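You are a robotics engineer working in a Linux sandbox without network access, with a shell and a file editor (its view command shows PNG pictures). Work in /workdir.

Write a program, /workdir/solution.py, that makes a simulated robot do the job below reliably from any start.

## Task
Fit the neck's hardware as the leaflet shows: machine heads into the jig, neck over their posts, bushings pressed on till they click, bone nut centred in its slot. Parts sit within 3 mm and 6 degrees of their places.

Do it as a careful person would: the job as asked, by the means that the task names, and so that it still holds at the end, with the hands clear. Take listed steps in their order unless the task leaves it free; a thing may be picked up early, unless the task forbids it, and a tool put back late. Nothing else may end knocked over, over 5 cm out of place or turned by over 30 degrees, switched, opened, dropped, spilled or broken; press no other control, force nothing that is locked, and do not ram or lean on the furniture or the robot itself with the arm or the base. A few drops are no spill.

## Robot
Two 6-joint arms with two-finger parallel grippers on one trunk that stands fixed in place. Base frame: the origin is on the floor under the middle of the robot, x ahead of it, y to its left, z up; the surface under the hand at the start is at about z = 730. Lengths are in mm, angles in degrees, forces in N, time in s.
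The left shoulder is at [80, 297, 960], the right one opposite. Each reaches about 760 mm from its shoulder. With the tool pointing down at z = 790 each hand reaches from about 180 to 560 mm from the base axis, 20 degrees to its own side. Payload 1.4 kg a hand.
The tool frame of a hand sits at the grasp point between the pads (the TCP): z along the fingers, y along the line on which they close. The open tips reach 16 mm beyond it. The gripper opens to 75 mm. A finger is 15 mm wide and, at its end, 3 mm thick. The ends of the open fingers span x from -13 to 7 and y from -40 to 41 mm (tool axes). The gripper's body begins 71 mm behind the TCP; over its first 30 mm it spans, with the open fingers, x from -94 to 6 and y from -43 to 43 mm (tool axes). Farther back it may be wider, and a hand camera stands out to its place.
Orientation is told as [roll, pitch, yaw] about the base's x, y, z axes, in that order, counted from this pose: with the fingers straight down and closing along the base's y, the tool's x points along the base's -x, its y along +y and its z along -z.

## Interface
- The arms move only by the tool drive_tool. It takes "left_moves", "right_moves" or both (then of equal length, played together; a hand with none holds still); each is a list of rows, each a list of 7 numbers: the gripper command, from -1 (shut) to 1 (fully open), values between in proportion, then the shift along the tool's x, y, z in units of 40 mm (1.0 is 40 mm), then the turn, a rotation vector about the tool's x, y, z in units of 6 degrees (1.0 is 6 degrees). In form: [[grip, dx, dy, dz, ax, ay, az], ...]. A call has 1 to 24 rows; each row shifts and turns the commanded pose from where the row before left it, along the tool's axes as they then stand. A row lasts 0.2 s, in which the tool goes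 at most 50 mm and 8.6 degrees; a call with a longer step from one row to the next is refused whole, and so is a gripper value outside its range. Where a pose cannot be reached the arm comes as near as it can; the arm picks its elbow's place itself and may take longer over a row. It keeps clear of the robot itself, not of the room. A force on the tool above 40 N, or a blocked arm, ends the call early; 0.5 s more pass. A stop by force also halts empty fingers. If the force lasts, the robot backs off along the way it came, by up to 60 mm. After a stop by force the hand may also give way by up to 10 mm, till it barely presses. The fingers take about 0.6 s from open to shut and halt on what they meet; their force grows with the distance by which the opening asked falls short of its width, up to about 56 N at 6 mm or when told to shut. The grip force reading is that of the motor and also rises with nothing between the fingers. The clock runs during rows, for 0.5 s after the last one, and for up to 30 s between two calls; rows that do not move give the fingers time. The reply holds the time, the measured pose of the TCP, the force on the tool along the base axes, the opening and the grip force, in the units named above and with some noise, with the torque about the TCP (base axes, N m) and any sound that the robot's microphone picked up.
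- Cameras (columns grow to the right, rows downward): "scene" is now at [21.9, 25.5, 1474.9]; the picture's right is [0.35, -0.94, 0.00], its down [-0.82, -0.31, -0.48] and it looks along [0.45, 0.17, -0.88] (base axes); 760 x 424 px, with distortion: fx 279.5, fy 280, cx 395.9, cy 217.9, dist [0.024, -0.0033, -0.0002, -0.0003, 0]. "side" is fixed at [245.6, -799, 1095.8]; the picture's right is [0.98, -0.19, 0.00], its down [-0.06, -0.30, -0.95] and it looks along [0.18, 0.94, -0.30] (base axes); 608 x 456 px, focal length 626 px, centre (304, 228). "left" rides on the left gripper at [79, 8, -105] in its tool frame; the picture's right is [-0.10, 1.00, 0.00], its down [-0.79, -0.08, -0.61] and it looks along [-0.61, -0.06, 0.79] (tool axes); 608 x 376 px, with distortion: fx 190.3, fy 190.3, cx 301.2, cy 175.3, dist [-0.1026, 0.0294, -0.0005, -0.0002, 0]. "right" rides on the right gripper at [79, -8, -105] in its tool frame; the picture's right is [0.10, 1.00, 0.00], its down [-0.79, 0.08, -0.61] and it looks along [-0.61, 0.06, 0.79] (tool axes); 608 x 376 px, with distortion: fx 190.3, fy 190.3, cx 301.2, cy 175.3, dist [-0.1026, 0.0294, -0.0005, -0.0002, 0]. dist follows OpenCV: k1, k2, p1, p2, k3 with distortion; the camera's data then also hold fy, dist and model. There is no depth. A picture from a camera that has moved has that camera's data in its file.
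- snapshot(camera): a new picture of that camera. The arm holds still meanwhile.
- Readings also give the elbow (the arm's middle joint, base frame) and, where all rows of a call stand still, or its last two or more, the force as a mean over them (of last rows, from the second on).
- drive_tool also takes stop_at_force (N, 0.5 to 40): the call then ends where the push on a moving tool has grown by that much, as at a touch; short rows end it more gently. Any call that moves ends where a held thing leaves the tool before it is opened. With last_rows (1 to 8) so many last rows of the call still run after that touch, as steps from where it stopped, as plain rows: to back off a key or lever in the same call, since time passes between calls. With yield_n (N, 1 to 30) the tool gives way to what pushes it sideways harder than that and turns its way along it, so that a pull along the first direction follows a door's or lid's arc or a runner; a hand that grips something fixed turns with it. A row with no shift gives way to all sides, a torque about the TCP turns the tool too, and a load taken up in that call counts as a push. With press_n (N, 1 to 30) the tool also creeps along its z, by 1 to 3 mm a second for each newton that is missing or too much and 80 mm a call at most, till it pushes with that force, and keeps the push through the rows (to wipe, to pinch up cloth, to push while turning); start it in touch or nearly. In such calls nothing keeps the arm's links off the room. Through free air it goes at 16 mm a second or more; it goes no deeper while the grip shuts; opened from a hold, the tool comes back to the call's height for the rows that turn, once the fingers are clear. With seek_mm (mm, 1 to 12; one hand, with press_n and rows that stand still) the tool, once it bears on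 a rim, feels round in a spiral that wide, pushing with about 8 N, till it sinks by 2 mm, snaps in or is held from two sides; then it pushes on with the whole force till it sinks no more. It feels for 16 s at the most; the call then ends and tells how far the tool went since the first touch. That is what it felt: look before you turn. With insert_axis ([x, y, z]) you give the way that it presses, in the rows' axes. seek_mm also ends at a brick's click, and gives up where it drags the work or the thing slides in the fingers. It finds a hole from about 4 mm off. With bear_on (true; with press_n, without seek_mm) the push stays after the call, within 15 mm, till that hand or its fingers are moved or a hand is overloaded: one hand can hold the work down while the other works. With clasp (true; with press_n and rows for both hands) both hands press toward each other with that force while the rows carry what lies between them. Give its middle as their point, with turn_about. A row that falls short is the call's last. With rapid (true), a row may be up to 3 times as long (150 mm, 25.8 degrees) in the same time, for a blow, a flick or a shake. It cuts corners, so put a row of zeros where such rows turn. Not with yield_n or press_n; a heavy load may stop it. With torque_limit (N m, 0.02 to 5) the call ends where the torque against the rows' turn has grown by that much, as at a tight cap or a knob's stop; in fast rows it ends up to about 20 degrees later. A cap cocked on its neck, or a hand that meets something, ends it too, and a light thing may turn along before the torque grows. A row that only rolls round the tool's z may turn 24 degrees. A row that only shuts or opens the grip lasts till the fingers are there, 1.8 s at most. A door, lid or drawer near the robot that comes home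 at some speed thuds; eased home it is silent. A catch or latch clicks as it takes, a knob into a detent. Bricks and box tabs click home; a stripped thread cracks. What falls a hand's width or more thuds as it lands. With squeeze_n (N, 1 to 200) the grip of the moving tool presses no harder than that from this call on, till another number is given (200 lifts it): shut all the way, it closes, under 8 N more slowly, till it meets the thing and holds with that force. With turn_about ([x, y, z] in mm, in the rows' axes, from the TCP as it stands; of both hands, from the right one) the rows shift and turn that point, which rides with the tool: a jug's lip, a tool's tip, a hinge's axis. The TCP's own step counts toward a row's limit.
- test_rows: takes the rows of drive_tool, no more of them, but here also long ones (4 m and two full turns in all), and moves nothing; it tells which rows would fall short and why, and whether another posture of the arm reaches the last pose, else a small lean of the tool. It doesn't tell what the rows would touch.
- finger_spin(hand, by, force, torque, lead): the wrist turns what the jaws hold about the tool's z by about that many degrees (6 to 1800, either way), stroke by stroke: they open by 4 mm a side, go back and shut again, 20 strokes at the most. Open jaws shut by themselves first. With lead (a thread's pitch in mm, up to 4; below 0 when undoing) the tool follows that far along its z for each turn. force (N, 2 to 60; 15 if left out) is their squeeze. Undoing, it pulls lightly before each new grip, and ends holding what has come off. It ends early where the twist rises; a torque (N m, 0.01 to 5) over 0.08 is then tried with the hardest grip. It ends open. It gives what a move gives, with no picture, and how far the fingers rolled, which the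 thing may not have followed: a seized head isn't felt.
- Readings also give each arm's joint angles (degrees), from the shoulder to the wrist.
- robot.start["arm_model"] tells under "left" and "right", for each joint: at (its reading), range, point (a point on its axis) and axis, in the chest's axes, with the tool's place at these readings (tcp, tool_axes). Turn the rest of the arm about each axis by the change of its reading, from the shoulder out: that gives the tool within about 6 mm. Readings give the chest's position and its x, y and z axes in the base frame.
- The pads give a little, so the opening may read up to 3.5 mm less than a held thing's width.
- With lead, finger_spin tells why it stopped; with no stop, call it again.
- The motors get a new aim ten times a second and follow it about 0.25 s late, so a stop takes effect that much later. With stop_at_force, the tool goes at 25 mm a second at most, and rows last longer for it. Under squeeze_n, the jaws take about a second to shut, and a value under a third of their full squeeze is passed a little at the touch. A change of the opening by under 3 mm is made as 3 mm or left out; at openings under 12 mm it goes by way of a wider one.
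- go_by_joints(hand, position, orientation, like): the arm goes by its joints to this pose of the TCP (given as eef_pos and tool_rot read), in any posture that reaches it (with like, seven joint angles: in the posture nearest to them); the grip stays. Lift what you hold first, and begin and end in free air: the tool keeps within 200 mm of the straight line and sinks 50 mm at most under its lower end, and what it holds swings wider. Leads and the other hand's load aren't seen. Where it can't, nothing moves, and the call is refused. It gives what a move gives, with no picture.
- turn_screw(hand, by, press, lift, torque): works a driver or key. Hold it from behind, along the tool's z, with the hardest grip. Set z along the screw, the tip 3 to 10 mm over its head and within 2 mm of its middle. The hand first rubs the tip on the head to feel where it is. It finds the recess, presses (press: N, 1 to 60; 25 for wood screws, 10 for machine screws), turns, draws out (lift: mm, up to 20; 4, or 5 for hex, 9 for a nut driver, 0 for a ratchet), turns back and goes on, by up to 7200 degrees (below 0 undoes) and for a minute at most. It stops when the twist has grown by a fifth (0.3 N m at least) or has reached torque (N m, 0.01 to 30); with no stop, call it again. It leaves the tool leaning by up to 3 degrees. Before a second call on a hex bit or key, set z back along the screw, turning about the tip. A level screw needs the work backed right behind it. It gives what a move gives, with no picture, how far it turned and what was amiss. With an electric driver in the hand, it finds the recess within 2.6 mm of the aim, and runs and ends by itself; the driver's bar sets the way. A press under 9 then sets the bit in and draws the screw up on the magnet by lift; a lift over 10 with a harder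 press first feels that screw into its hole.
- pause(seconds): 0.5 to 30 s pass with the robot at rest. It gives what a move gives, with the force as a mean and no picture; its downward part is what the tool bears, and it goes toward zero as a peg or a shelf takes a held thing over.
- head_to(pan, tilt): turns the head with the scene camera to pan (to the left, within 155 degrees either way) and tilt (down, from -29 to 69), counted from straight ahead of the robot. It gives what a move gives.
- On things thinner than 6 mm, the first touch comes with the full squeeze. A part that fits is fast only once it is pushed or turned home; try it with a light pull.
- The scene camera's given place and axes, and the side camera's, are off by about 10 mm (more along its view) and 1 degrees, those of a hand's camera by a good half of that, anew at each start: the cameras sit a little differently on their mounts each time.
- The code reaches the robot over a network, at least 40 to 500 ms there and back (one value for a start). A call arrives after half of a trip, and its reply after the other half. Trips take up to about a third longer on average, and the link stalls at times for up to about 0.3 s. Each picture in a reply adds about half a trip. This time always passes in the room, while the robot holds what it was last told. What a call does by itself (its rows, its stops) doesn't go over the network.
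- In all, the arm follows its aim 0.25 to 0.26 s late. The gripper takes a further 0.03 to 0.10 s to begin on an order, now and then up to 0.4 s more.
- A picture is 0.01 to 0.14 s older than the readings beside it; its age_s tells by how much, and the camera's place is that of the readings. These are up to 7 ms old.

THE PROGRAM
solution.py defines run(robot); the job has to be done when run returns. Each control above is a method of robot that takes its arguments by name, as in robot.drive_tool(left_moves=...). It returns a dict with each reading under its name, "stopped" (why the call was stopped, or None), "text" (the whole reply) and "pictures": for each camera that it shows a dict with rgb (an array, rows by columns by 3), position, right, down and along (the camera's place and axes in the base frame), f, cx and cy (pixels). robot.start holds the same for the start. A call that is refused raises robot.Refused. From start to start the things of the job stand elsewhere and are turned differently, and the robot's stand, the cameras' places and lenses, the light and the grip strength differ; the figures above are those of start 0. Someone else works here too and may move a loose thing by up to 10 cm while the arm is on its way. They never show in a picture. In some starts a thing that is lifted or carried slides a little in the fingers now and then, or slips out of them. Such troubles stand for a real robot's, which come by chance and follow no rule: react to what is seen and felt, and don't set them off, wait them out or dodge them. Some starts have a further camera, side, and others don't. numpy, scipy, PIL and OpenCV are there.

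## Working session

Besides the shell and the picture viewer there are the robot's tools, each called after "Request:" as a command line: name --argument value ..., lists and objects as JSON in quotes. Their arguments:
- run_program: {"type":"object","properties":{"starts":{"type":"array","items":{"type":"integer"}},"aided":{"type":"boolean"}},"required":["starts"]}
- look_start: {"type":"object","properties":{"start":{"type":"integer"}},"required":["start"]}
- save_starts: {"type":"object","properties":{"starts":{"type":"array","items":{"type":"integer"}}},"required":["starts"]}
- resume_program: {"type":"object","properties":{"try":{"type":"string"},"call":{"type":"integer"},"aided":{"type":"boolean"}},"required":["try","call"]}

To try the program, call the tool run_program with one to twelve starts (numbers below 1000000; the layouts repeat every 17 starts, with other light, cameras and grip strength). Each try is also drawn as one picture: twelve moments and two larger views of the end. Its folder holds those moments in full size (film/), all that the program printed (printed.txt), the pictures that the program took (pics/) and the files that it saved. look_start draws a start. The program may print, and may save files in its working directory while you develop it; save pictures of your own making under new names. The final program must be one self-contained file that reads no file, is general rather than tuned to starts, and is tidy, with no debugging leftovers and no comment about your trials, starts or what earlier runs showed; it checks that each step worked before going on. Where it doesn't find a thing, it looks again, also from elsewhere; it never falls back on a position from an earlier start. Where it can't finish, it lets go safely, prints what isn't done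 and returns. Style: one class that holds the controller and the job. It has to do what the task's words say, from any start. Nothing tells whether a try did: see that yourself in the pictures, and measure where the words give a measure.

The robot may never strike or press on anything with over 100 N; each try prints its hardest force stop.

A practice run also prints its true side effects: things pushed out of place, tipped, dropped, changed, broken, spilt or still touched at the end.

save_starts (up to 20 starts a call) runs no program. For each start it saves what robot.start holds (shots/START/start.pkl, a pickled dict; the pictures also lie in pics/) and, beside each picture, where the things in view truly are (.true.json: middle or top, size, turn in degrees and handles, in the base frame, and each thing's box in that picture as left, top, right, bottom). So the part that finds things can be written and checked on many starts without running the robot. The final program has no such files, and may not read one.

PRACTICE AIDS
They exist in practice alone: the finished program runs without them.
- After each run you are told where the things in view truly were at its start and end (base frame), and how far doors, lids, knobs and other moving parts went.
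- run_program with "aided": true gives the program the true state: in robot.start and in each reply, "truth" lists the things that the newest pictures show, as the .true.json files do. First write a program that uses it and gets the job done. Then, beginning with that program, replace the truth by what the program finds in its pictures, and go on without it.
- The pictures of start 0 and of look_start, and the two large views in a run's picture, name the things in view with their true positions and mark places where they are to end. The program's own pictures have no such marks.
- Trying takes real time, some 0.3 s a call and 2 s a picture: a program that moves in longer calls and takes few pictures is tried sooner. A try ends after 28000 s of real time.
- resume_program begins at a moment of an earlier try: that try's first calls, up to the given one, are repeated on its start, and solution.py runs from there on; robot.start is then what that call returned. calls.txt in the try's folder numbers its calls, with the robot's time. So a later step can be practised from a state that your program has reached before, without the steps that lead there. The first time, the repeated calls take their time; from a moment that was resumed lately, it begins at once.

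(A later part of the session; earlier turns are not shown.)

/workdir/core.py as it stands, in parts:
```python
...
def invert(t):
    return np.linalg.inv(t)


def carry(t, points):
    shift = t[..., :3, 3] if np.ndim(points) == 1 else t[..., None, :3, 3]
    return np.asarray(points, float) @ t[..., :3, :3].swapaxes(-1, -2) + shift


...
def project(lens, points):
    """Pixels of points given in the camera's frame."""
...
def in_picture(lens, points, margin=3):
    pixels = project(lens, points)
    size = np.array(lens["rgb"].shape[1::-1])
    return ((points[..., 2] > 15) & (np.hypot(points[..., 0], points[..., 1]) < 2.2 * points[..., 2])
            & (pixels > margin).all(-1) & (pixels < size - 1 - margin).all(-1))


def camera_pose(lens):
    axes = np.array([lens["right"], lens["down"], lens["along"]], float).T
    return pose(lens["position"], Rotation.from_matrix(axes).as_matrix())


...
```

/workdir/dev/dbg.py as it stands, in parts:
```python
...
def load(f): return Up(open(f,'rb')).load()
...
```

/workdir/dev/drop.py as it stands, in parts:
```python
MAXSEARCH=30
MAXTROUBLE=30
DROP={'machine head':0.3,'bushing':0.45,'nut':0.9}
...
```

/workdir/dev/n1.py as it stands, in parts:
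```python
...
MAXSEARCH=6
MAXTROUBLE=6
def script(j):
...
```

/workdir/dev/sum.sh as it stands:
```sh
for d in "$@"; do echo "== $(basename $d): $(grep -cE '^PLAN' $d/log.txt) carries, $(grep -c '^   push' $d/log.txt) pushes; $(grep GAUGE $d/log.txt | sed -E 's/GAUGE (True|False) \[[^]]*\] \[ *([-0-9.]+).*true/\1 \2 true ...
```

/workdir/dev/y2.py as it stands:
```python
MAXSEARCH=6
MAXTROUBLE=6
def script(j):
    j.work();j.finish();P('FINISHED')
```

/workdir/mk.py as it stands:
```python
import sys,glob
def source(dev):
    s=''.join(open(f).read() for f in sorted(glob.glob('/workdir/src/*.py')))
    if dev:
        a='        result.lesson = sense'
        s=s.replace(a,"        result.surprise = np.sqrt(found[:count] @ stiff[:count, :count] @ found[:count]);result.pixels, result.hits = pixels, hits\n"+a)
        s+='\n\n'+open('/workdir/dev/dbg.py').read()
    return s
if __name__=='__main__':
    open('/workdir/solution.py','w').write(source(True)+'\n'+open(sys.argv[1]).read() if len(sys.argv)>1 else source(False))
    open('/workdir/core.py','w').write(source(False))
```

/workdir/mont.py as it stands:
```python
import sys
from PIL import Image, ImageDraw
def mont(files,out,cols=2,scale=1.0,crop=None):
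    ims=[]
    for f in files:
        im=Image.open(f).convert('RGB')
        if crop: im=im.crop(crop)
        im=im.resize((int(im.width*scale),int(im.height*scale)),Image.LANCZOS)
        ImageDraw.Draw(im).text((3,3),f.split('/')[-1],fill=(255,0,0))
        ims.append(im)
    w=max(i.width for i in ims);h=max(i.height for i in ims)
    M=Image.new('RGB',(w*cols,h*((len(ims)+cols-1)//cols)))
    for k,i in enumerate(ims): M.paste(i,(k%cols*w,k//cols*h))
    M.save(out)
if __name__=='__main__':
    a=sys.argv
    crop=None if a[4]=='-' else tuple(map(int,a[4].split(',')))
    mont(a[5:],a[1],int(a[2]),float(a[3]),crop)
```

View /workdir/v/a.png

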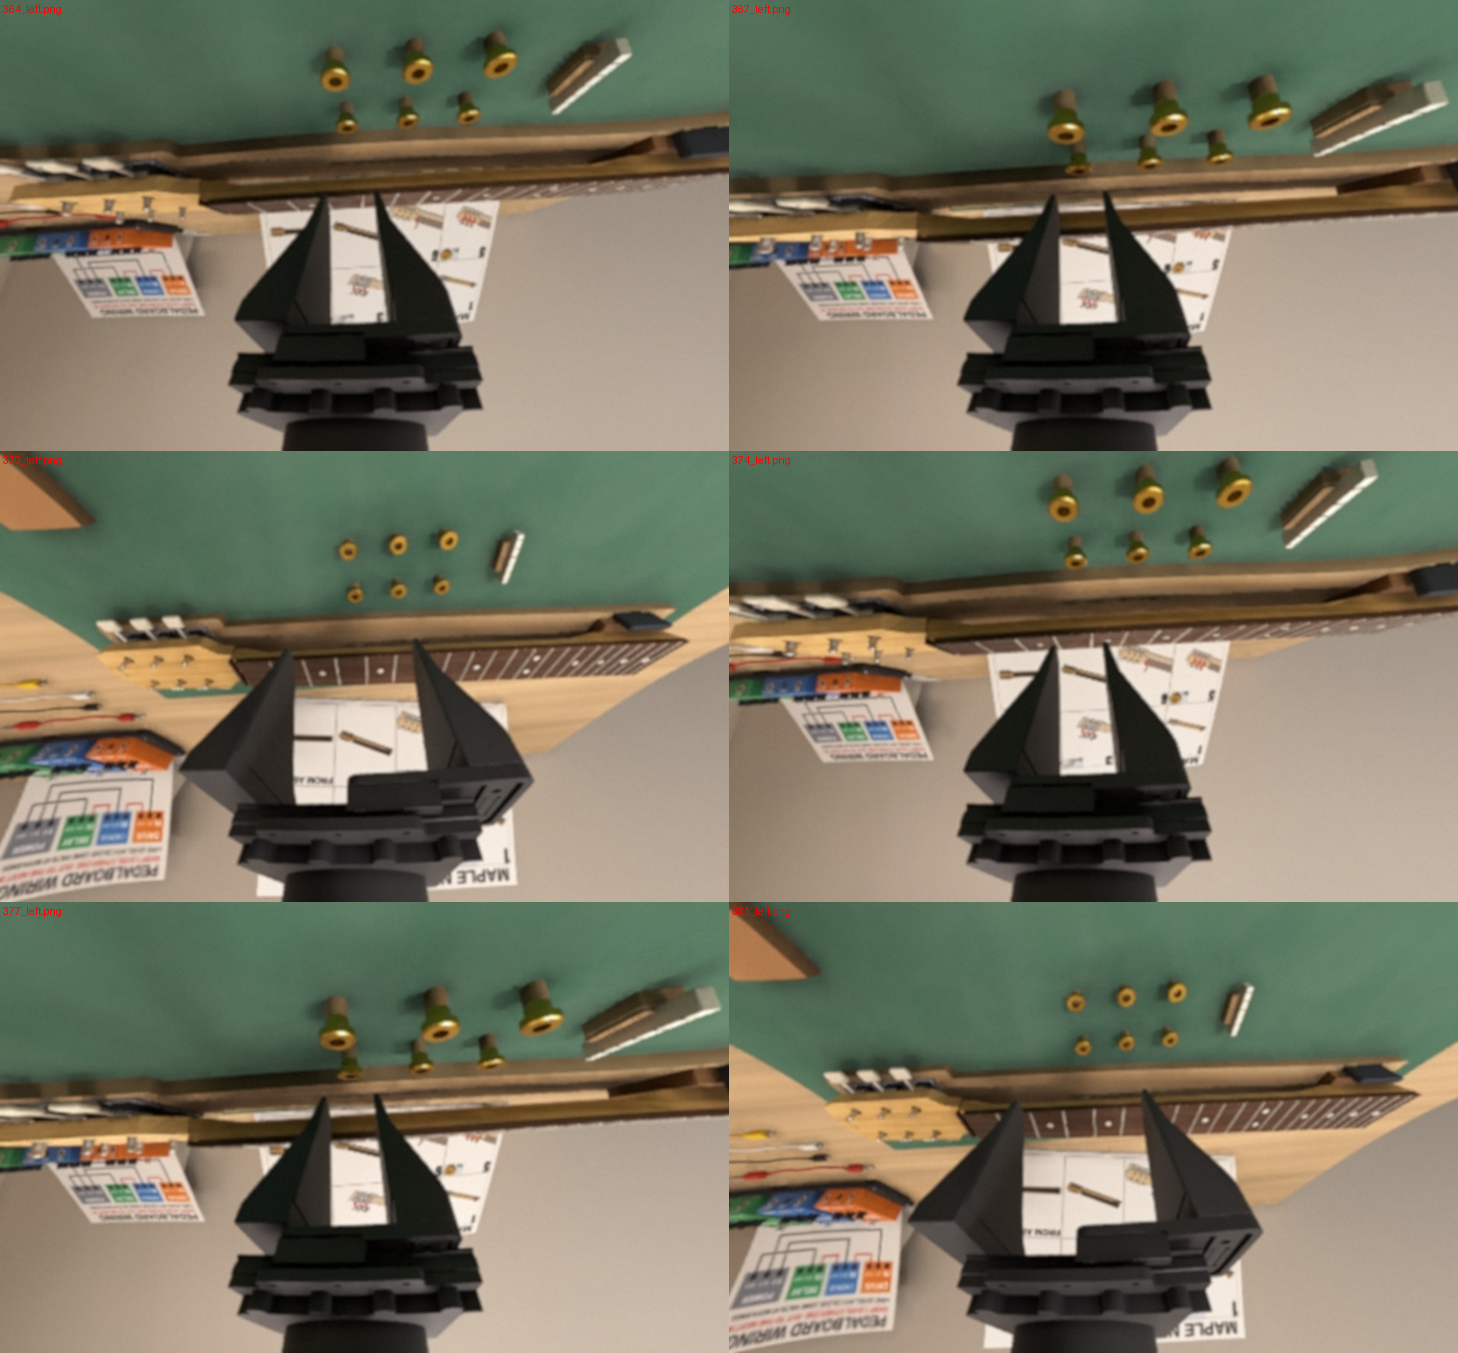

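View /workdir/v/b.png

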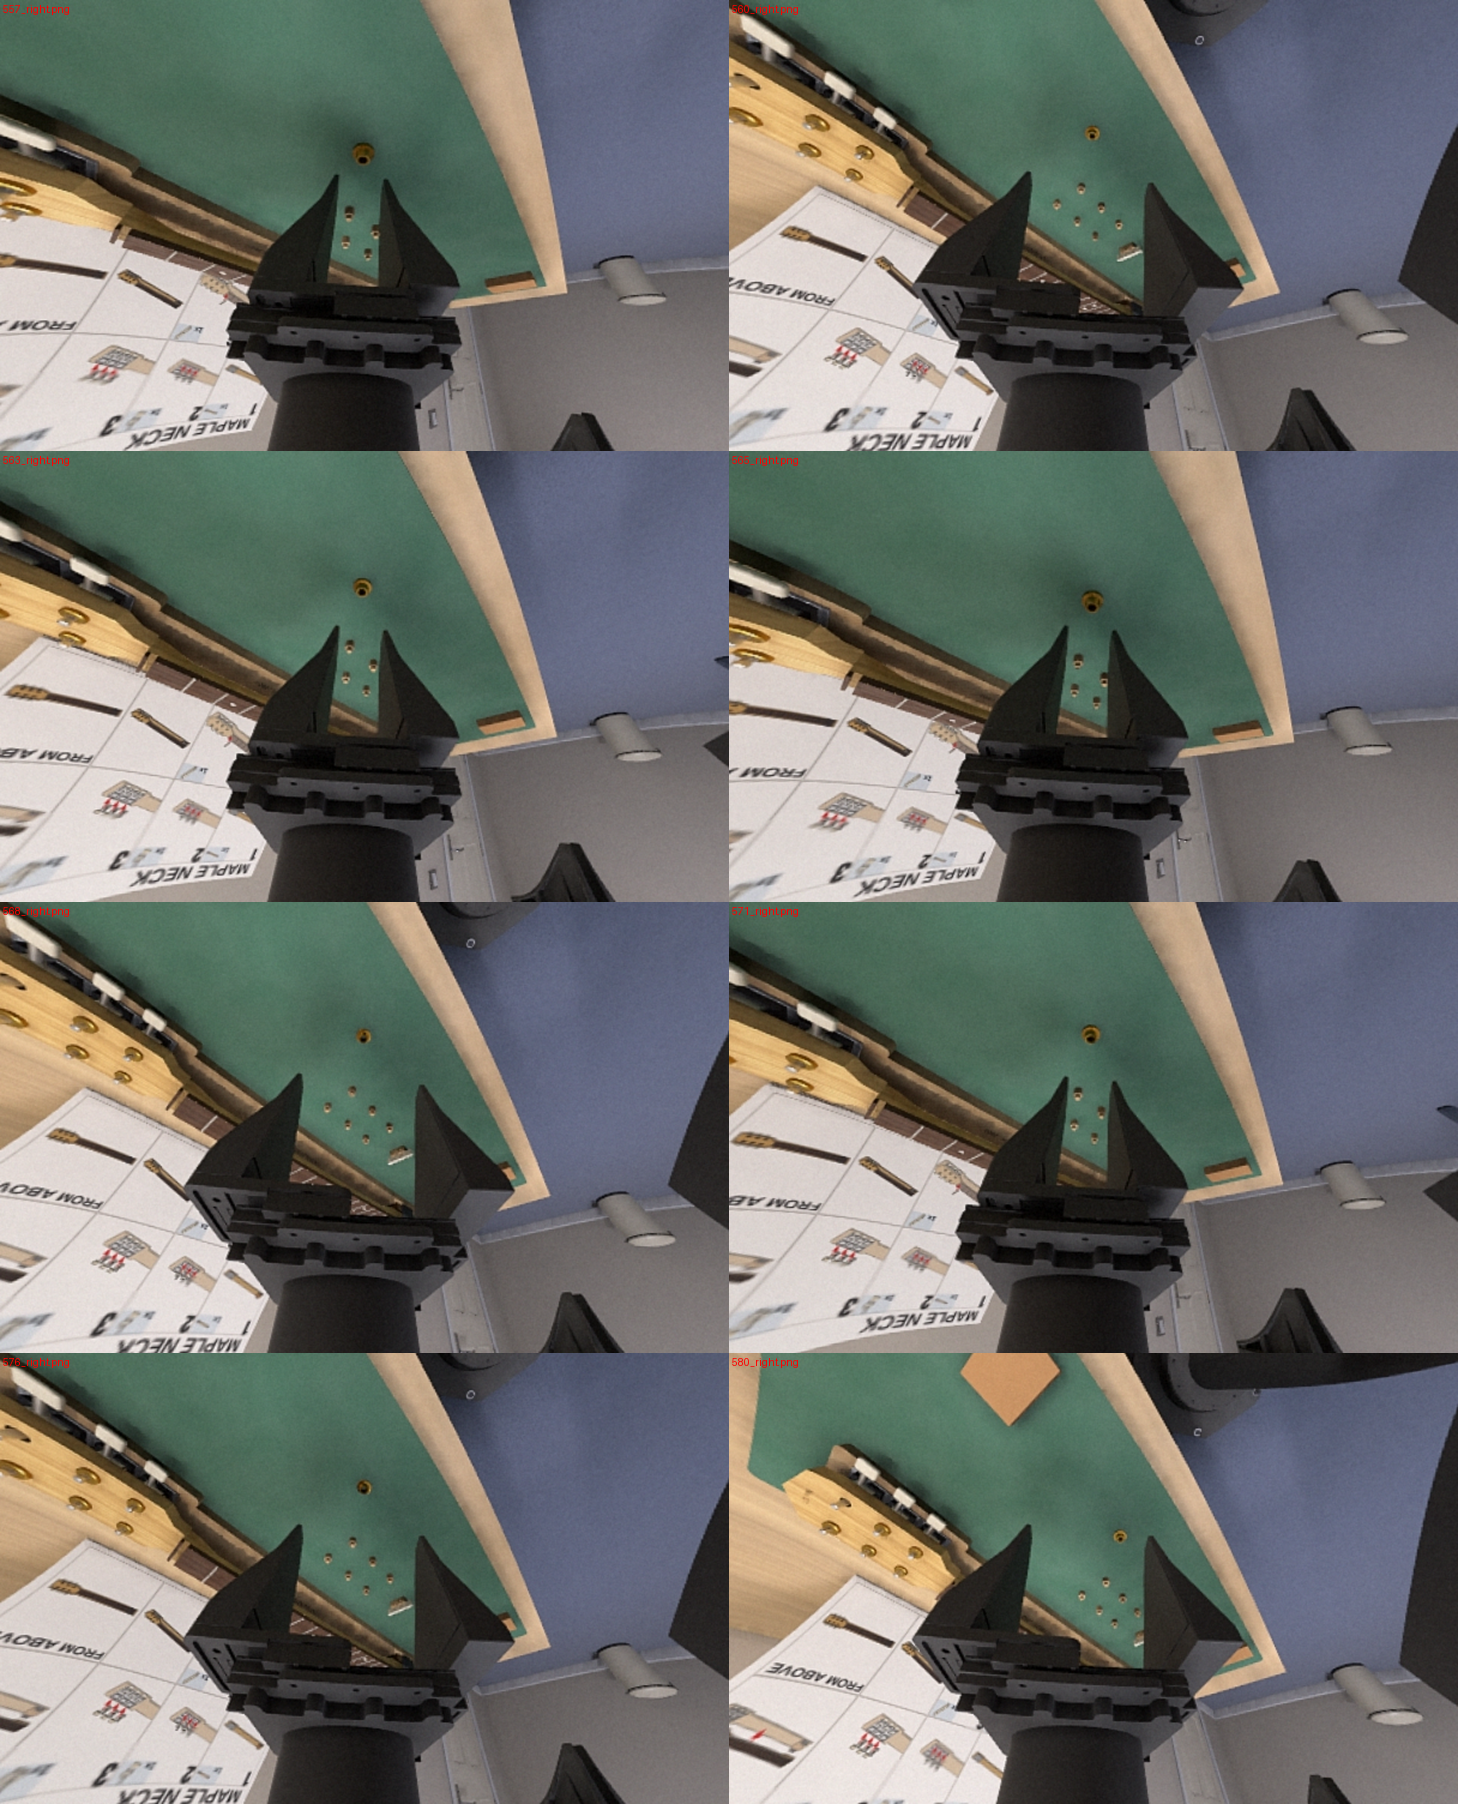

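```bash
cd /workdir && p=runs/036_start101/pics; python mont.py v/b.png 3 1.6 170,40,470,260 $p/523_left.png $p/525_left.png $p/529_left.png $p/533_left.png $p/536_left.png $p/540_left.png $p/542_left.png $p/554_right.png $p/557_right.png; sed -n 455,505p runs/036_start101/calls.txt | cut -c1-150
```

```text
455 952.7 s drive_tool
456 955.5 s drive_tool
457 955.9 s test_rows
458 958.6 s drive_tool
459 958.9 s snapshot
460 960.3 s pause
461 964.0 s drive_tool
462 964.3 s snapshot
463 965.7 s pause
464 968.1 s drive_tool
465 971.5 s drive_tool
466 974.1 s drive_tool
467 976.7 s drive_tool
468 981.0 s test_rows
469 986.1 s drive_tool
470 991.6 s drive_tool
471 992.0 s snapshot
472 995.9 s drive_tool
473 996.2 s snapshot
474 998.3 s test_rows
475 1001.3 s drive_tool
476 1001.6 s snapshot
477 1003.0 s pause
478 1008.7 s test_rows
479 1011.3 s drive_tool
480 1011.6 s snapshot
481 1013.1 s pause
482 1017.0 s drive_tool
483 1017.3 s snapshot
484 1021.6 s drive_tool
485 1023.2 s drive_tool
486 1025.9 s drive_tool
487 1026.2 s snapshot
488 1032.7 s drive_tool
489 1033.0 s snapshot
490 1034.4 s pause
491 1037.9 s drive_tool
492 1041.0 s drive_tool
493 1042.7 s drive_tool
494 1045.5 s drive_tool
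495 1046.3 s test_rows
496 1052.0 s drive_tool
497 1053.5 s drive_tool
498 1059.2 s drive_tool
499 1060.3 s drive_tool
500 1060.6 s snapshot
501 1062.0 s pause
502 1065.6 s drive_tool
503 1065.9 s snapshot
504 1067.4 s test_rows
505 1071.1 s drive_tool
```

View /workdir/v/b.png

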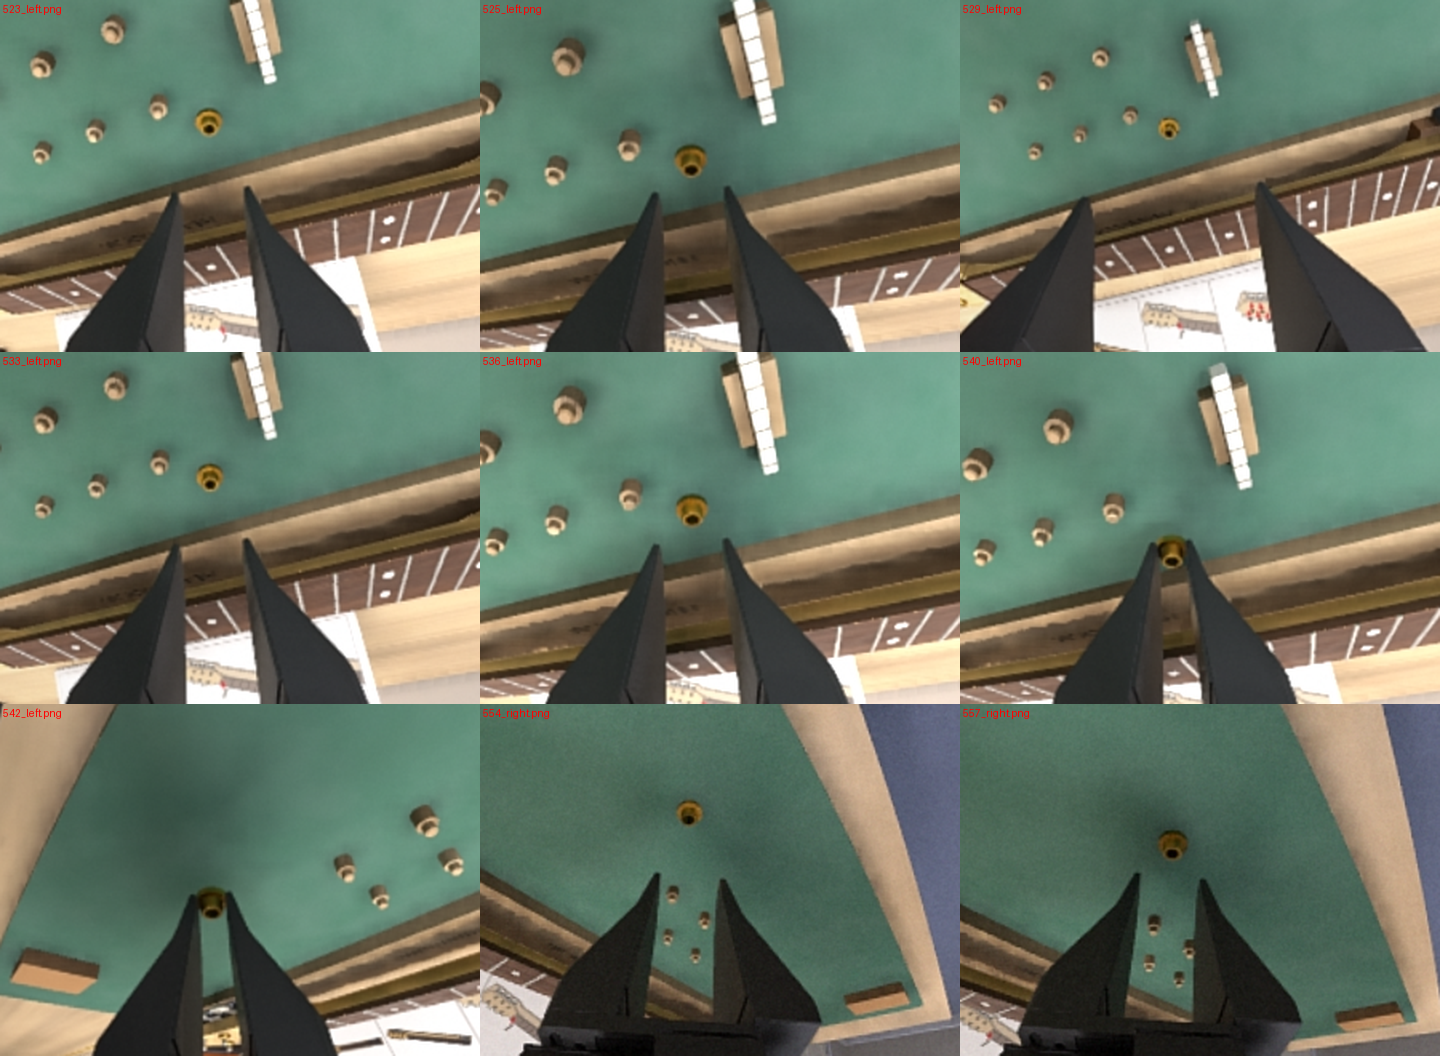

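```bash
cd /workdir && cat > dev/when.py <<'E'
import sys,glob,json,cv2,numpy as np
# when.py out run x,y,z half : crops of every picture of a final-build run round a base-frame point (by the read camera pose)
sys.path.insert(0,'/workdir');exec(open('/workdir/core.py').read())
a=sys.argv;p=np.array(list(map(float,a[3].split(','))));half=float(a[4]);ims=[];lo,hi=map(int,a[5].split('-')) if len(a)>5 else (0,9999)
for f in sorted(glob.glob(f'/workdir/runs/{a[2]}/pics/*.png')):
    n=int(f.split('/')[-1][:3])
    if not lo<=n<=hi: continue
    L=json.load(open(f[:-3]+'json'));im=cv2.imread(f);L['rgb']=im
    c=carry(invert(camera_pose(L)),p)
    if not in_picture(L,c[None])[0] or np.linalg.norm(c)>420: continue
    u=project(L,c);k=90/(half*L['f']/np.linalg.norm(c))
    o=cv2.warpAffine(im,np.array([[k,0,90-k*u[0]],[0,k,90-k*u[1]]]),(180,180),flags=cv2.INTER_CUBIC);cv2.putText(o,f.split('/')[-1][:-4],(3,12),0,.45,(0,0,255));ims.append(o)
while len(ims)%8: ims.append(ims[0]*0)
cv2.imwrite(a[1],np.vstack([np.hstack(ims[i:i+8]) for i in range(0,len(ims),8)]));print(len(ims))
E
python dev/when.py v/a.png 036_start101 480,105,750 70 0-525
```

```text
48
```

View /workdir/v/a.png

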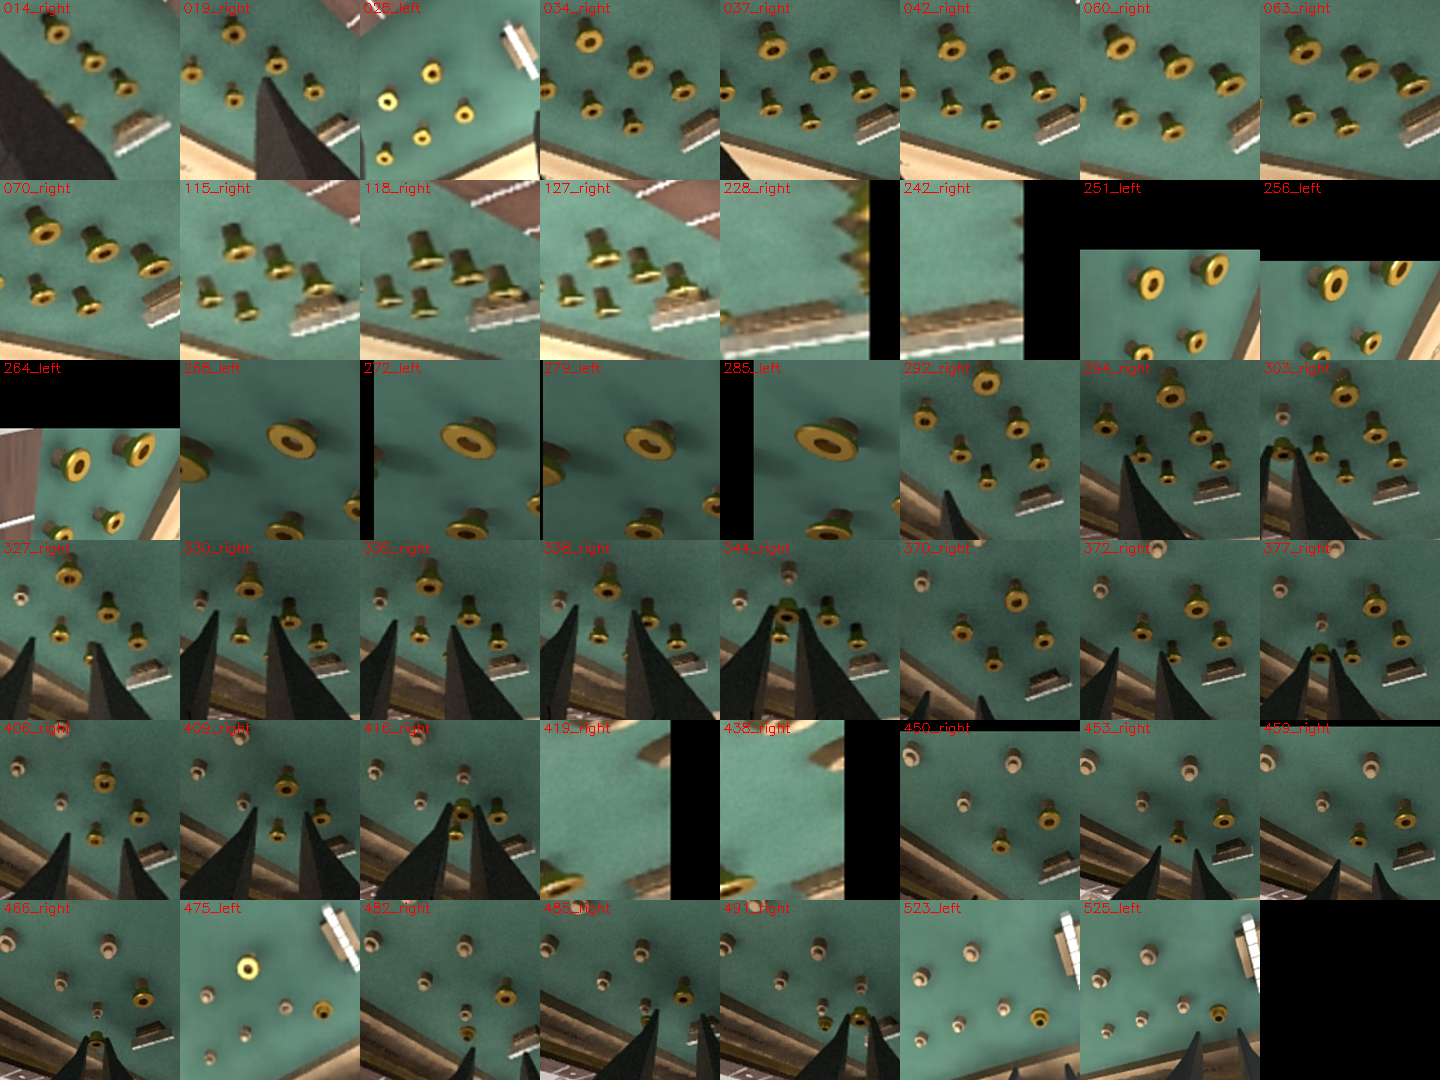

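```bash
cd /workdir && cp solution.py old/final_036.py && sed -i 's/MAXTROUBLE=6/MAXTROUBLE=3/' dev/y2.py && python mk.py dev/y2.py && sed -i 's/MAXTROUBLE=3/MAXTROUBLE=6/' dev/y2.py; cat dev/drop.py; cat dev/n1.py; cat rep.py; cat dev/zoom.py
```

```text
MAXSEARCH=30
MAXTROUBLE=30
DROP={'machine head':0.3,'bushing':0.45,'nut':0.9}
class Dev(Dev):
    drop=None
    def travel(s,hand,goal):
        held=[p for p in s.parts if p.parent is hand and p is not s.neck]
        rng=np.random.RandomState(int(s.reply['time_s']*10)+s.calls)
        if held and rng.rand()<DROP[held[0].name] and not getattr(held[0],'dropped',0) and not getattr(s,'clearing',0): s.drop=held[0],rng.rand()
        super().travel(hand,goal)
    def empty_hands(s):
        s.clearing=1
        try: super().empty_hands()
        finally: s.clearing=0
    def command(s,hand,path,rapid=False):
        if not s.drop: return super().command(hand,path,rapid)
        (part,u),s.drop=s.drop,None
        rows=[];aims=[]
        for goal in s.nominal_tool(hand,np.clip(path,*hand.limits.T))[0]:
            r=s.rows_to(hand,goal,hand.aim);rows+=r;hand.aim=goal
        k=int(min(4+u*(len(rows)-10),21));rows=rows[:k+2]
        for r in rows[k:]: r[0]=(s.opening(hand)+14)/37.5-1
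        s.take(s.robot.drive_tool(**{hand.name+'_moves':rows}));s.set_fingers(hand,0);s.take_aim(hand)
        part.dropped=1;s.fell=part
        P('DROPPED',nm(part),'row',k,desc(s.between(s.board,part)[0]))
        raise RuntimeError('dropped')
    def look_down_at(s,*a,**k):
        v=super().look_down_at(*a,**k)
        if getattr(s,'fell',None) is not None and v is not None:
            p,s.fell=s.fell,None;s.stations=0
            P('LANDED',nm(p),'view',v.n,s.versus(p))
        s.stations=getattr(s,'stations',-99)+1
        if s.stations>7 and any(not p.found for p in s.parts): raise KeyError('not found in 7 stations')
        return v
    def search(s,parts,near=None):
        s.stations=0 if near is not None else -99;super().search(parts,near)
def script(j):
    j.work();j.finish();P('FINISHED')
RESUME='028_start47/im/c562.pkl'
MAXSEARCH=6
MAXTROUBLE=6
def script(j):
    for _ in range(5):
        j.nut.seat=None
        j.persist(lambda: j.carry_on(j.nut, j.neck, NUT_SEAT))
    j.finish();P('FINISHED')
def rep(f,*pairs):
    f=f if '/' in f else 'src/'+f
    s=open('/workdir/'+f).read()
    for a,b in pairs:
        assert a in s,(f,a)
        s=s.replace(a,b)
    open('/workdir/'+f,'w').write(s)
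def cut(f,a,b,new):
    f=f if '/' in f else 'src/'+f
    s=open('/workdir/'+f).read();i=s.index(a);k=s.index(b,i) if b else len(s)
    open('/workdir/'+f,'w').write(s[:i]+new+s[k:])
# zoom.py out  run:name:x,y ...   best views of a place (true base frame)
exec(open('/workdir/dev/off.py').read())
rows=[]
for a in sys.argv[2:]:
    run,key,xy=a.split(':');xy=np.array(eval(xy),float);c=[]
    for f in sorted(glob.glob(f'/workdir/runs/{run}/im/[0-9]*.pkl'))[-40:]:
        j,v=from_view(f[14:])
        T=[t for t in (j.truth or []) if key in t['name'] and np.linalg.norm(t['centre'][:2]-xy)<4]
        if not T or v.camera.parent is None: continue
        j.track(v,*[t for t in(j.board,j.jig,j.neck) if t.found])
        p=carry(invert(j.place(v.camera))@j.place(j.board)@invert(flat(*j.bc,739)),T[0]['centre'])
        if not in_picture(v.lens,p[None],40)[0]: continue
        if cast(j.scene(v.camera)[-2:],np.zeros(3),p[None])[0][0]<1: continue
        c.append((np.linalg.norm(p),f[-7:-4],project(v.lens,p),v.lens['rgb'],T[0]))
    c=sorted(c,key=lambda x:x[0])[:4];ims=[]
    print(a,[x[1] for x in c],c and {k:c[0][4][k] for k in('centre','yaw','tilt','size','foot_top_z')})
    for d,n,u,rgb,t in c:
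        im=cv2.getRectSubPix(np.ascontiguousarray(rgb[...,::-1]),(100,80),tuple(map(float,u)));im=cv2.resize(im,None,fx=4,fy=4,interpolation=cv2.INTER_CUBIC);cv2.putText(im,run+' '+n,(3,12),0,.45,(0,0,255));ims.append(im)
    rows.append(np.hstack(ims+[np.zeros((320,400,3),'u1')]*(4-len(ims))))
cv2.imwrite('/workdir/'+sys.argv[1],np.vstack(rows))
```

Request:
run_program --starts '[100,101]' --aided true

```text
start 100: the program ran to its end; ended at 737 s after 344 calls; force stops 0; side effects: none; picture: runs/037_start100/film.png
truly, at the start (base frame, mm): maple guitar neck middle [426.0, 247.0, 765.0], turned -90.0 degrees; treble machine head middle [520.0, 177.0, 757.0], turned -86.0 degrees; treble machine head middle [520.0, 126.0, 757.0], turned -95.0 degrees; treble machine head middle [520.0, 71.0, 757.0], turned -88.0 degrees; bass machine head middle [520.0, 20.0, 757.0], turned -86.0 degrees; bass machine head middle [537.0, -75.0, 757.0], turned -84.0 degrees; bass machine head middle [440.0, -115.0, 757.0], turned -131.0 degrees; bone string nut middle [523.0, 370.0, 752.0], turned -90.0 degrees; brass bushing middle [502.0, 312.0, 752.0], turned 90.0 degrees; brass bushing middle [502.0, 272.0, 752.0], turned 90.0 degrees; brass bushing middle [502.0, 232.0, 752.0], turned 90.0 degrees; brass bushing middle [544.0, 312.0, 752.0], turned 90.0 degrees; brass bushing middle [544.0, 272.0, 752.0], turned 90.0 degrees; brass bushing middle [544.0, 232.0, 752.0], turned 90.0 degrees; green job board middle [544.0, 250.0, 741.0], turned -90.0 degrees; headstock jig middle [640.0, 256.0, 758.0], turned -90.0 degrees
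truly, at the end (base frame, mm): maple guitar neck middle [616.0, 247.0, 777.0], turned -95.0 degrees; treble machine head middle [560.0, 9.0, 772.0], turned -95.0 degrees; treble machine head middle [562.0, 45.0, 772.0], turned -94.0 degrees; treble machine head middle [557.0, -28.0, 772.0], turned -95.0 degrees; bass machine head middle [630.0, -34.0, 772.0], turned -95.0 degrees; bass machine head middle [636.0, 40.0, 772.0], turned -94.0 degrees; bass machine head middle [633.0, 3.0, 772.0], turned -94.0 degrees; bone string nut middle [523.0, 370.0, 752.0], turned -90.0 degrees; brass bushing middle [502.0, 312.0, 752.0], turned 90.0 degrees; brass bushing middle [502.0, 272.0, 752.0], turned 90.0 degrees; brass bushing middle [502.0, 232.0, 752.0], turned 90.0 degrees; brass bushing middle [544.0, 312.0, 752.0], turned 90.0 degrees; brass bushing middle [544.0, 272.0, 752.0], turned 90.0 degrees; brass bushing middle [544.0, 232.0, 752.0], turned 90.0 degrees; green job board middle [544.0, 250.0, 741.0], turned -90.0 degrees; headstock jig middle [614.0, 256.0, 758.0], turned -94.0 degrees
gave up 'too much trouble: a bushing is not where it was'

start 101: the program ran to its end; ended at 1059 s after 494 calls; force stops 0; side effects: none; picture: runs/037_start101/film.png
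truly, at the start (base frame, mm): maple guitar neck middle [376.0, 47.0, 765.0], turned -90.0 degrees; treble machine head middle [470.0, -23.0, 757.0], turned -86.0 degrees; treble machine head middle [470.0, -74.0, 757.0], turned -95.0 degrees; treble machine head middle [458.0, -272.0, 757.0], turned -97.0 degrees; bass machine head middle [470.0, -180.0, 757.0], turned -86.0 degrees; bass machine head middle [366.0, -321.0, 757.0], turned 134.0 degrees; bass machine head middle [467.0, -329.0, 752.0], turned 3.0 degrees; bone string nut middle [473.0, 170.0, 752.0], turned -90.0 degrees; brass bushing middle [452.0, 112.0, 752.0], turned 90.0 degrees; brass bushing middle [452.0, 72.0, 752.0], turned 90.0 degrees; brass bushing middle [452.0, 32.0, 752.0], turned 90.0 degrees; brass bushing middle [494.0, 112.0, 752.0], turned 90.0 degrees; brass bushing middle [494.0, 72.0, 752.0], turned 90.0 degrees; brass bushing middle [494.0, 32.0, 752.0], turned 90.0 degrees; green job board middle [494.0, 50.0, 741.0], turned -90.0 degrees; headstock jig middle [590.0, 56.0, 758.0], turned -90.0 degrees
truly, at the end (base frame, mm): maple guitar neck middle [591.0, 47.0, 777.0], turned -90.0 degrees; treble machine head middle [554.0, -159.0, 772.0], turned -90.0 degrees; treble machine head middle [553.0, -195.0, 772.0], turned -90.0 degrees; treble machine head middle [554.0, -233.0, 772.0], turned -90.0 degrees; bass machine head middle [628.0, -159.0, 772.0], turned -90.0 degrees; bass machine head middle [628.0, -233.0, 772.0], turned -90.0 degrees; bass machine head middle [628.0, -196.0, 772.0], turned -90.0 degrees; bone string nut middle [590.0, -101.0, 789.0], turned -90.0 degrees; brass bushing middle [570.0, -230.0, 778.0], turned 58.0 degrees; brass bushing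 middle [570.0, -193.0, 778.0], turned 60.0 degrees; brass bushing middle [612.0, -193.0, 778.0], turned 62.0 degrees; brass bushing middle [570.0, -156.0, 778.0], turned 61.0 degrees; brass bushing middle [612.0, -230.0, 778.0], turned 61.0 degrees; brass bushing middle [612.0, -156.0, 778.0], turned 61.0 degrees; yellow power plug middle [593.0, -499.0, 736.0], turned 92.0 degrees; white power plug middle [632.0, -464.0, 736.0], turned 91.0 degrees
```

```bash
cd /workdir && grep -n "MARK\|TROUBLE" runs/037_start100/log.txt | tail; awk '/MARK carry/{c++} c>=8' runs/037_start100/log.txt | tail -n 110 | cut -c1-200 | head -70; sh dev/sum.sh runs/037_*
```

```text
653:TROUBLE a bushing is not where it was call 324 view 80
654:MARK trouble call=324 t=686.5
662:MARK carry call=328 t=696.1
679:TROUBLE a bushing is not where it was call 335 view 83
680:MARK trouble call=335 t=713.0
688:MARK carry call=338 t=721.4
704:TROUBLE a bushing is not where it was call 344 view 86
705:MARK trouble call=344 t=737.0
722:    if s.troubles>=globals().get('MAXTROUBLE',99): raise KeyError('too much trouble: %s'%e)
726:MARK end call=344 t=737.0
VIEW 75 left t=651.9 call=310 cpu=117 [600.4 254.3 822.0 y-94 t0]
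    match boar5 jig6 neck7 [0.96 0.99 0.96] [372. 192. 390.] surp 0.8 [-0.02  0.14  0.09  0.03 -0.07  0.02]
      neck [3.1 0.1 62.7 y-0.0 l0.7] err [1.2 0.4 0.4] true mapl [616.0, 247.0, 813.0] y-94.0 l1
VIEW 76 right t=651.9 call=311 cpu=117 [510.7 -43.7 901.3 y29 t25]
    match boar5 jig6 neck7 [0.88 0.72 0.72] [445. 669. 429.] surp 2.3 [0.06 0.15 0.09 0.02 0.01 0.01]
      neck [3.0 -0.6 62.6 y-0.1 l0.8] err [ 1.2 -0.3  0.6] true mapl [616.0, 247.0, 813.0] y-94.0 l1
    trim 0.5 -> [-0.06  0.28] yaw 0.05 0 kicks [1.8 1.2 1.2 1.5 1.9 1.3]
    moved 13 short [-0.01  0.53  0.16 -0.27  0.    0.  ] [-1.3  0.3 -5.5] F [1.4, -0.6, -3.4]
   release neck7 on jig6 [0.5 0.0 28.0 y-0.1 l0.1] w 46.2
    fingers 75 -> 75.0
    moved 6 short [ 0.04  0.42 -0.75  0.39  0.08 -0.01] [ 0.9 -0.3 -0.3] F [0.5, 0.4, -0.3]
VIEW 77 left t=662.1 call=315 cpu=118 [603.5 255.0 815.4 y-94 t-0]
    match boar5 jig6 neck7 [0.99 0.67 0.64] [322. 417. 488.] surp 2.1 [-0.79  0.08 -0.57 -0.06  0.06 -0.  ]
      neck [-0.0 -0.0 26.6 y-0.1 l0.2] err [0.4 0.5 0.4] true mapl [614.0, 247.0, 777.0] y-94.0 l0
VIEW 78 right t=662.1 call=316 cpu=119 [509.9 -44.2 901.1 y29 t26]
    match boar5 jig6 neck7 [0.91 0.78 0.81] [578. 461. 445.] surp 1.5 [0.03 0.09 0.04 0.01 0.01 0.01]
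      neck [-0.3 -0.5 26.2 y-0.2 l0.1] err [0.5 0.1 0.4] true mapl [614.0, 247.0, 777.0] y-94.0 l0
CARRIED neck7 True
MARK carry call=316 t=662.1
PLAN bush20 [525.5 231.6 748.1 y0.2 l0.0] left from [519.2 231.6 766.1 y0 t40] to bass9 [595.1 9.8 792.1 y-33 t40] cpu 4.0
    moved 18 short [-0.32 -0.42  0.54 -0.52  0.04 -0.13] [-1.  -1.7 -0.2] F [0.2, -0.7, -0.9]
    moved 20 short [ 0.21 -0.24 -0.19 -0.23 -0.01  0.14] [ 2.4 -2.3  3.4] F [-0.7, -0.1, 0.7]
VIEW 79 left t=682.8 call=322 cpu=123 [516.1 235.2 817.7 y0 t39]
    match boar5 jig6 neck7 [0.   0.6  0.72] [   0. 1094.  974.] surp 1.9 [ 0.84  0.5  -0.24  0.01 -0.15  0.26]
    match bush20 [0.63] [40.] surp 1.0 [ 0.34  0.59  0.11 -0.09  0.01 -0.05]
      bush20 True [-0.2 -18.2 8.0 y0.0 l0.0] err [-0.2 -0.2  0. ] true bras [544.0, 232.0, 752.0] y90.0 l0
    moved 5 short [ 0.06 -0.34  0.38 -0.    0.13  0.06] [-1.5 -0.   0.9] F [-0.1, -0.4, -0.1]
VIEW 80 left t=686.5 call=324 cpu=125 [528.3 231.0 783.5 y1 t42]
    match boar5 jig6 neck7 [0.93 0.61 0.94] [  74. 1285.  397.] surp 1.7 [-0.21 -0.69 -0.1   0.04 -0.24 -0.05]
    match bush20 [0.4] [43.] surp 0.6 [ 0.13 -0.23  0.07  0.04  0.07  0.02]
    match bush20 [0.38] [42.] surp 0.2 [ 0.78 -0.32  0.    0.   -0.01 -0.12]
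      bush20 False [-0.2 -18.1 8.0 y0.0 l0.0] err [-0.2 -0.1  0. ] true bras [544.0, 232.0, 752.0] y90.0 l0
    match bush20 [0.4] [43.] surp 0.6 [ 0.13 -0.23  0.07  0.04  0.07  0.02]
    match bush20 [0.4] [43.] surp 0.1 [ 0.87 -0.36 -0.    0.01 -0.02 -0.86]
      bush20 False [-0.2 -18.1 8.0 y0.0 l0.0] err [-0.2 -0.1  0. ] true bras [544.0, 232.0, 752.0] y90.0 l0
TROUBLE a bushing is not where it was call 324 view 80
MARK trouble call=324 t=686.5
SEARCH [ -0.21 -18.14   8.01]
    moved 20 short [-0.02 -0.05  0.49 -0.48 -0.24  0.01] [-0.3 -0.5 -1.8] F [1.2, -0.9, -0.6]
VIEW 81 left t=696.1 call=328 cpu=126 [505.8 237.6 859.7 y-15 t10]
    match boar5 jig6 neck7 [0.8  0.68 0.91] [285. 856. 768.] surp 1.8 [-0.65 -0.21  0.23  0.08 -0.    0.09]
    match bush20 [0.83] [36.] surp 0.6 [ 1.35 -0.8   0.02  0.    0.02  0.  ]
    match bush20 [0.83] [36.] surp 0.6 [ 1.35 -0.8   0.02  0.    0.02  0.  ]
   choose bush20 True [0.3 -17.5 8.0 y-0.0 l0.0] err [0.3 0.5 0. ] true bras [544.0, 232.0, 752.0] y90.0 l0
MARK carry call=328 t=696.1
PLAN bush20 [526.3 232.3 748.1 y0.2 l0.0] left from [520.1 232.3 766.1 y0 t40] to bass9 [595.2 9.6 792.1 y-33 t40] cpu 3.3
    moved 17 short [-0.04  0.29 -0.13  0.24  0.09  0.19] [-0.7  0.6 -2.1] F [-0.2, 0.4, -0.4]
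VIEW 82 left t=707.4 call=332 cpu=131 [520.2 231.3 823.4 y0 t40]
    match boar5 jig6 neck7 [0.   0.63 0.74] [  28. 1102. 1009.] surp 1.0 [-0.15 -0.96 -0.17  0.04  0.01 -0.02]
    match bush20 [0.62] [42.] surp 0.8 [ 0.01 -0.64 -0.04  0.03 -0.07  0.04]
      bush20 True [0.3 -17.8 8.0 y0.0 l0.0] err [0.3 0.2 0. ] true bras [544.0, 232.0, 752.0] y90.0 l0
    moved 5 short [ 0.12 -0.51  0.2   0.26  0.12  0.28] [-0.8 -0.8  2.6] F [-0.1, 0.3, -0.6]
VIEW 83 left t=713.0 call=335 cpu=133 [528.0 230.8 781.8 y0 t42]
    match boar5 jig6 neck7 [0.79 0.57 0.95] [  69. 1300.  402.] surp 1.1 [ 0.13 -0.11 -0.08  0.   -0.24 -0.03]
    match boar5 jig6 neck7 [0.8  0.57 0.96] [  74. 1291.  397.] surp 1.1 [ 0.49 -0.01 -0.05  0.   -0.23 -0.01]
    match bush20 [0.3] [42.] surp 0.5 [ 0.05 -0.19  0.08  0.    0.04  0.02]
    match bush20 [0.31] [40.] surp 0.2 [ 0.67 -0.33  0.   -0.01  0.   -0.07]
      bush20 False [0.3 -17.8 8.0 y0.0 l0.0] err [0.3 0.2 0. ] true bras [544.0, 232.0, 752.0] y90.0 l0
    match bush20 [0.3] [42.] surp 0.5 [ 0.05 -0.19  0.08  0.    0.04  0.02]
    match bush20 [0.28] [39.] surp 0.9 [ 8.    1.82  0.02  0.    0.04 -0.  ]
      bush20 False [0.3 -17.8 8.0 y0.0 l0.0] err [0.3 0.2 0. ] true bras [544.0, 232.0, 752.0] y90.0 l0
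TROUBLE a bushing is not where it was call 335 view 83
MARK trouble call=335 t=713.0
SEARCH [  0.27 -17.84   8.  ]
    moved 20 short [ 0.09  0.44 -0.69  0.66 -0.05  0.07] [-0.4 -0.9 -0.4] F [-2.3, -0.2, -0.6]
VIEW 84 left t=721.4 call=338 cpu=135 [506.5 237.5 858.4 y-15 t11]
    match boar5 jig6 neck7 [0.84 0.67 0.91] [266. 866. 743.] surp 1.1 [-0.81  0.44  0.15  0.12  0.04  0.17]
    match bush20 [0.87] [36.] surp 0.5 [ 1.27  0.12  0.01 -0.    0.02 -0.  ]
    match bush20 [0.87] [36.] surp 0.5 [ 1.27  0.12  0.01 -0.    0.02 -0.  ]
   choose bush20 True [0.6 -17.8 8.0 y0.0 l0.0] err [0.6 0.2 0. ] true bras [544.0, 232.0, 752.0] y90.0 l0
== 037_start100: 14 carries, 0 pushes; 
TROUBLE a bushing is not where it was call 324 view 80
TROUBLE a bushing is not where it was call 335 view 83
TROUBLE a bushing is not where it was call 344 view 86
GAVE UP cript
== 037_start101: 16 carries, 6 pushes; True -0.5 true -1.0;
```

```bash
cd /workdir && grep -h "LANDED" runs/035_*/log.txt | cut -c1-150 | awk '{print}' | grep -v "l0$" ; for s in 5 6 10; do echo $s; grep "LANDED" runs/035_start$s/log.txt | tail -1; done; grep -l "left the tool" runs/0[12]*/log.txt runs/03[0-4]*/log.txt | while read f; do echo $f $(grep -B40 "left the tool" $f | grep PLAN | tail -1 | cut -c1-12); done
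```

```text
LANDED nut8 view 213 err [ 24.5 -59.4  65.2] true bone [515.0, 82.0, 753.0] y-94.0 l155
LANDED treb14 view 49 err [ -8.6 -13.6  28.2] true treb [510.0, -133.0, 778.0] y-6.0 l89
LANDED bass10 view 47 err [44.   2.9 70.3] true bass [445.0, -246.0, 750.0] y-84.0 l90
5
LANDED bush16 view 91 err [-43.1   0.1  45.5] true bras [561.0, -106.0, 778.0] y61.0 l0
6
LANDED bush17 view 84 err [-22.2  66.5  46.9] true bras [561.0, -180.0, 778.0] y64.0 l0
10
LANDED bush16 view 102 err [ 33.  -27.9  72.7] true bras [402.0, 172.0, 752.0] y90.0 l0
runs/025_start0/log.txt PLAN nut8 [3
runs/026_start25/log.txt PLAN bass9 [
runs/026_start26/log.txt PLAN bass9 [
runs/027_start40/log.txt PLAN nut8 [4
runs/027_start44/log.txt PLAN bush16
runs/028_start55/log.txt PLAN neck7 [
runs/034_start91/log.txt PLAN neck7 [
runs/034_start92/log.txt PLAN bush20
runs/034_start93/log.txt
```

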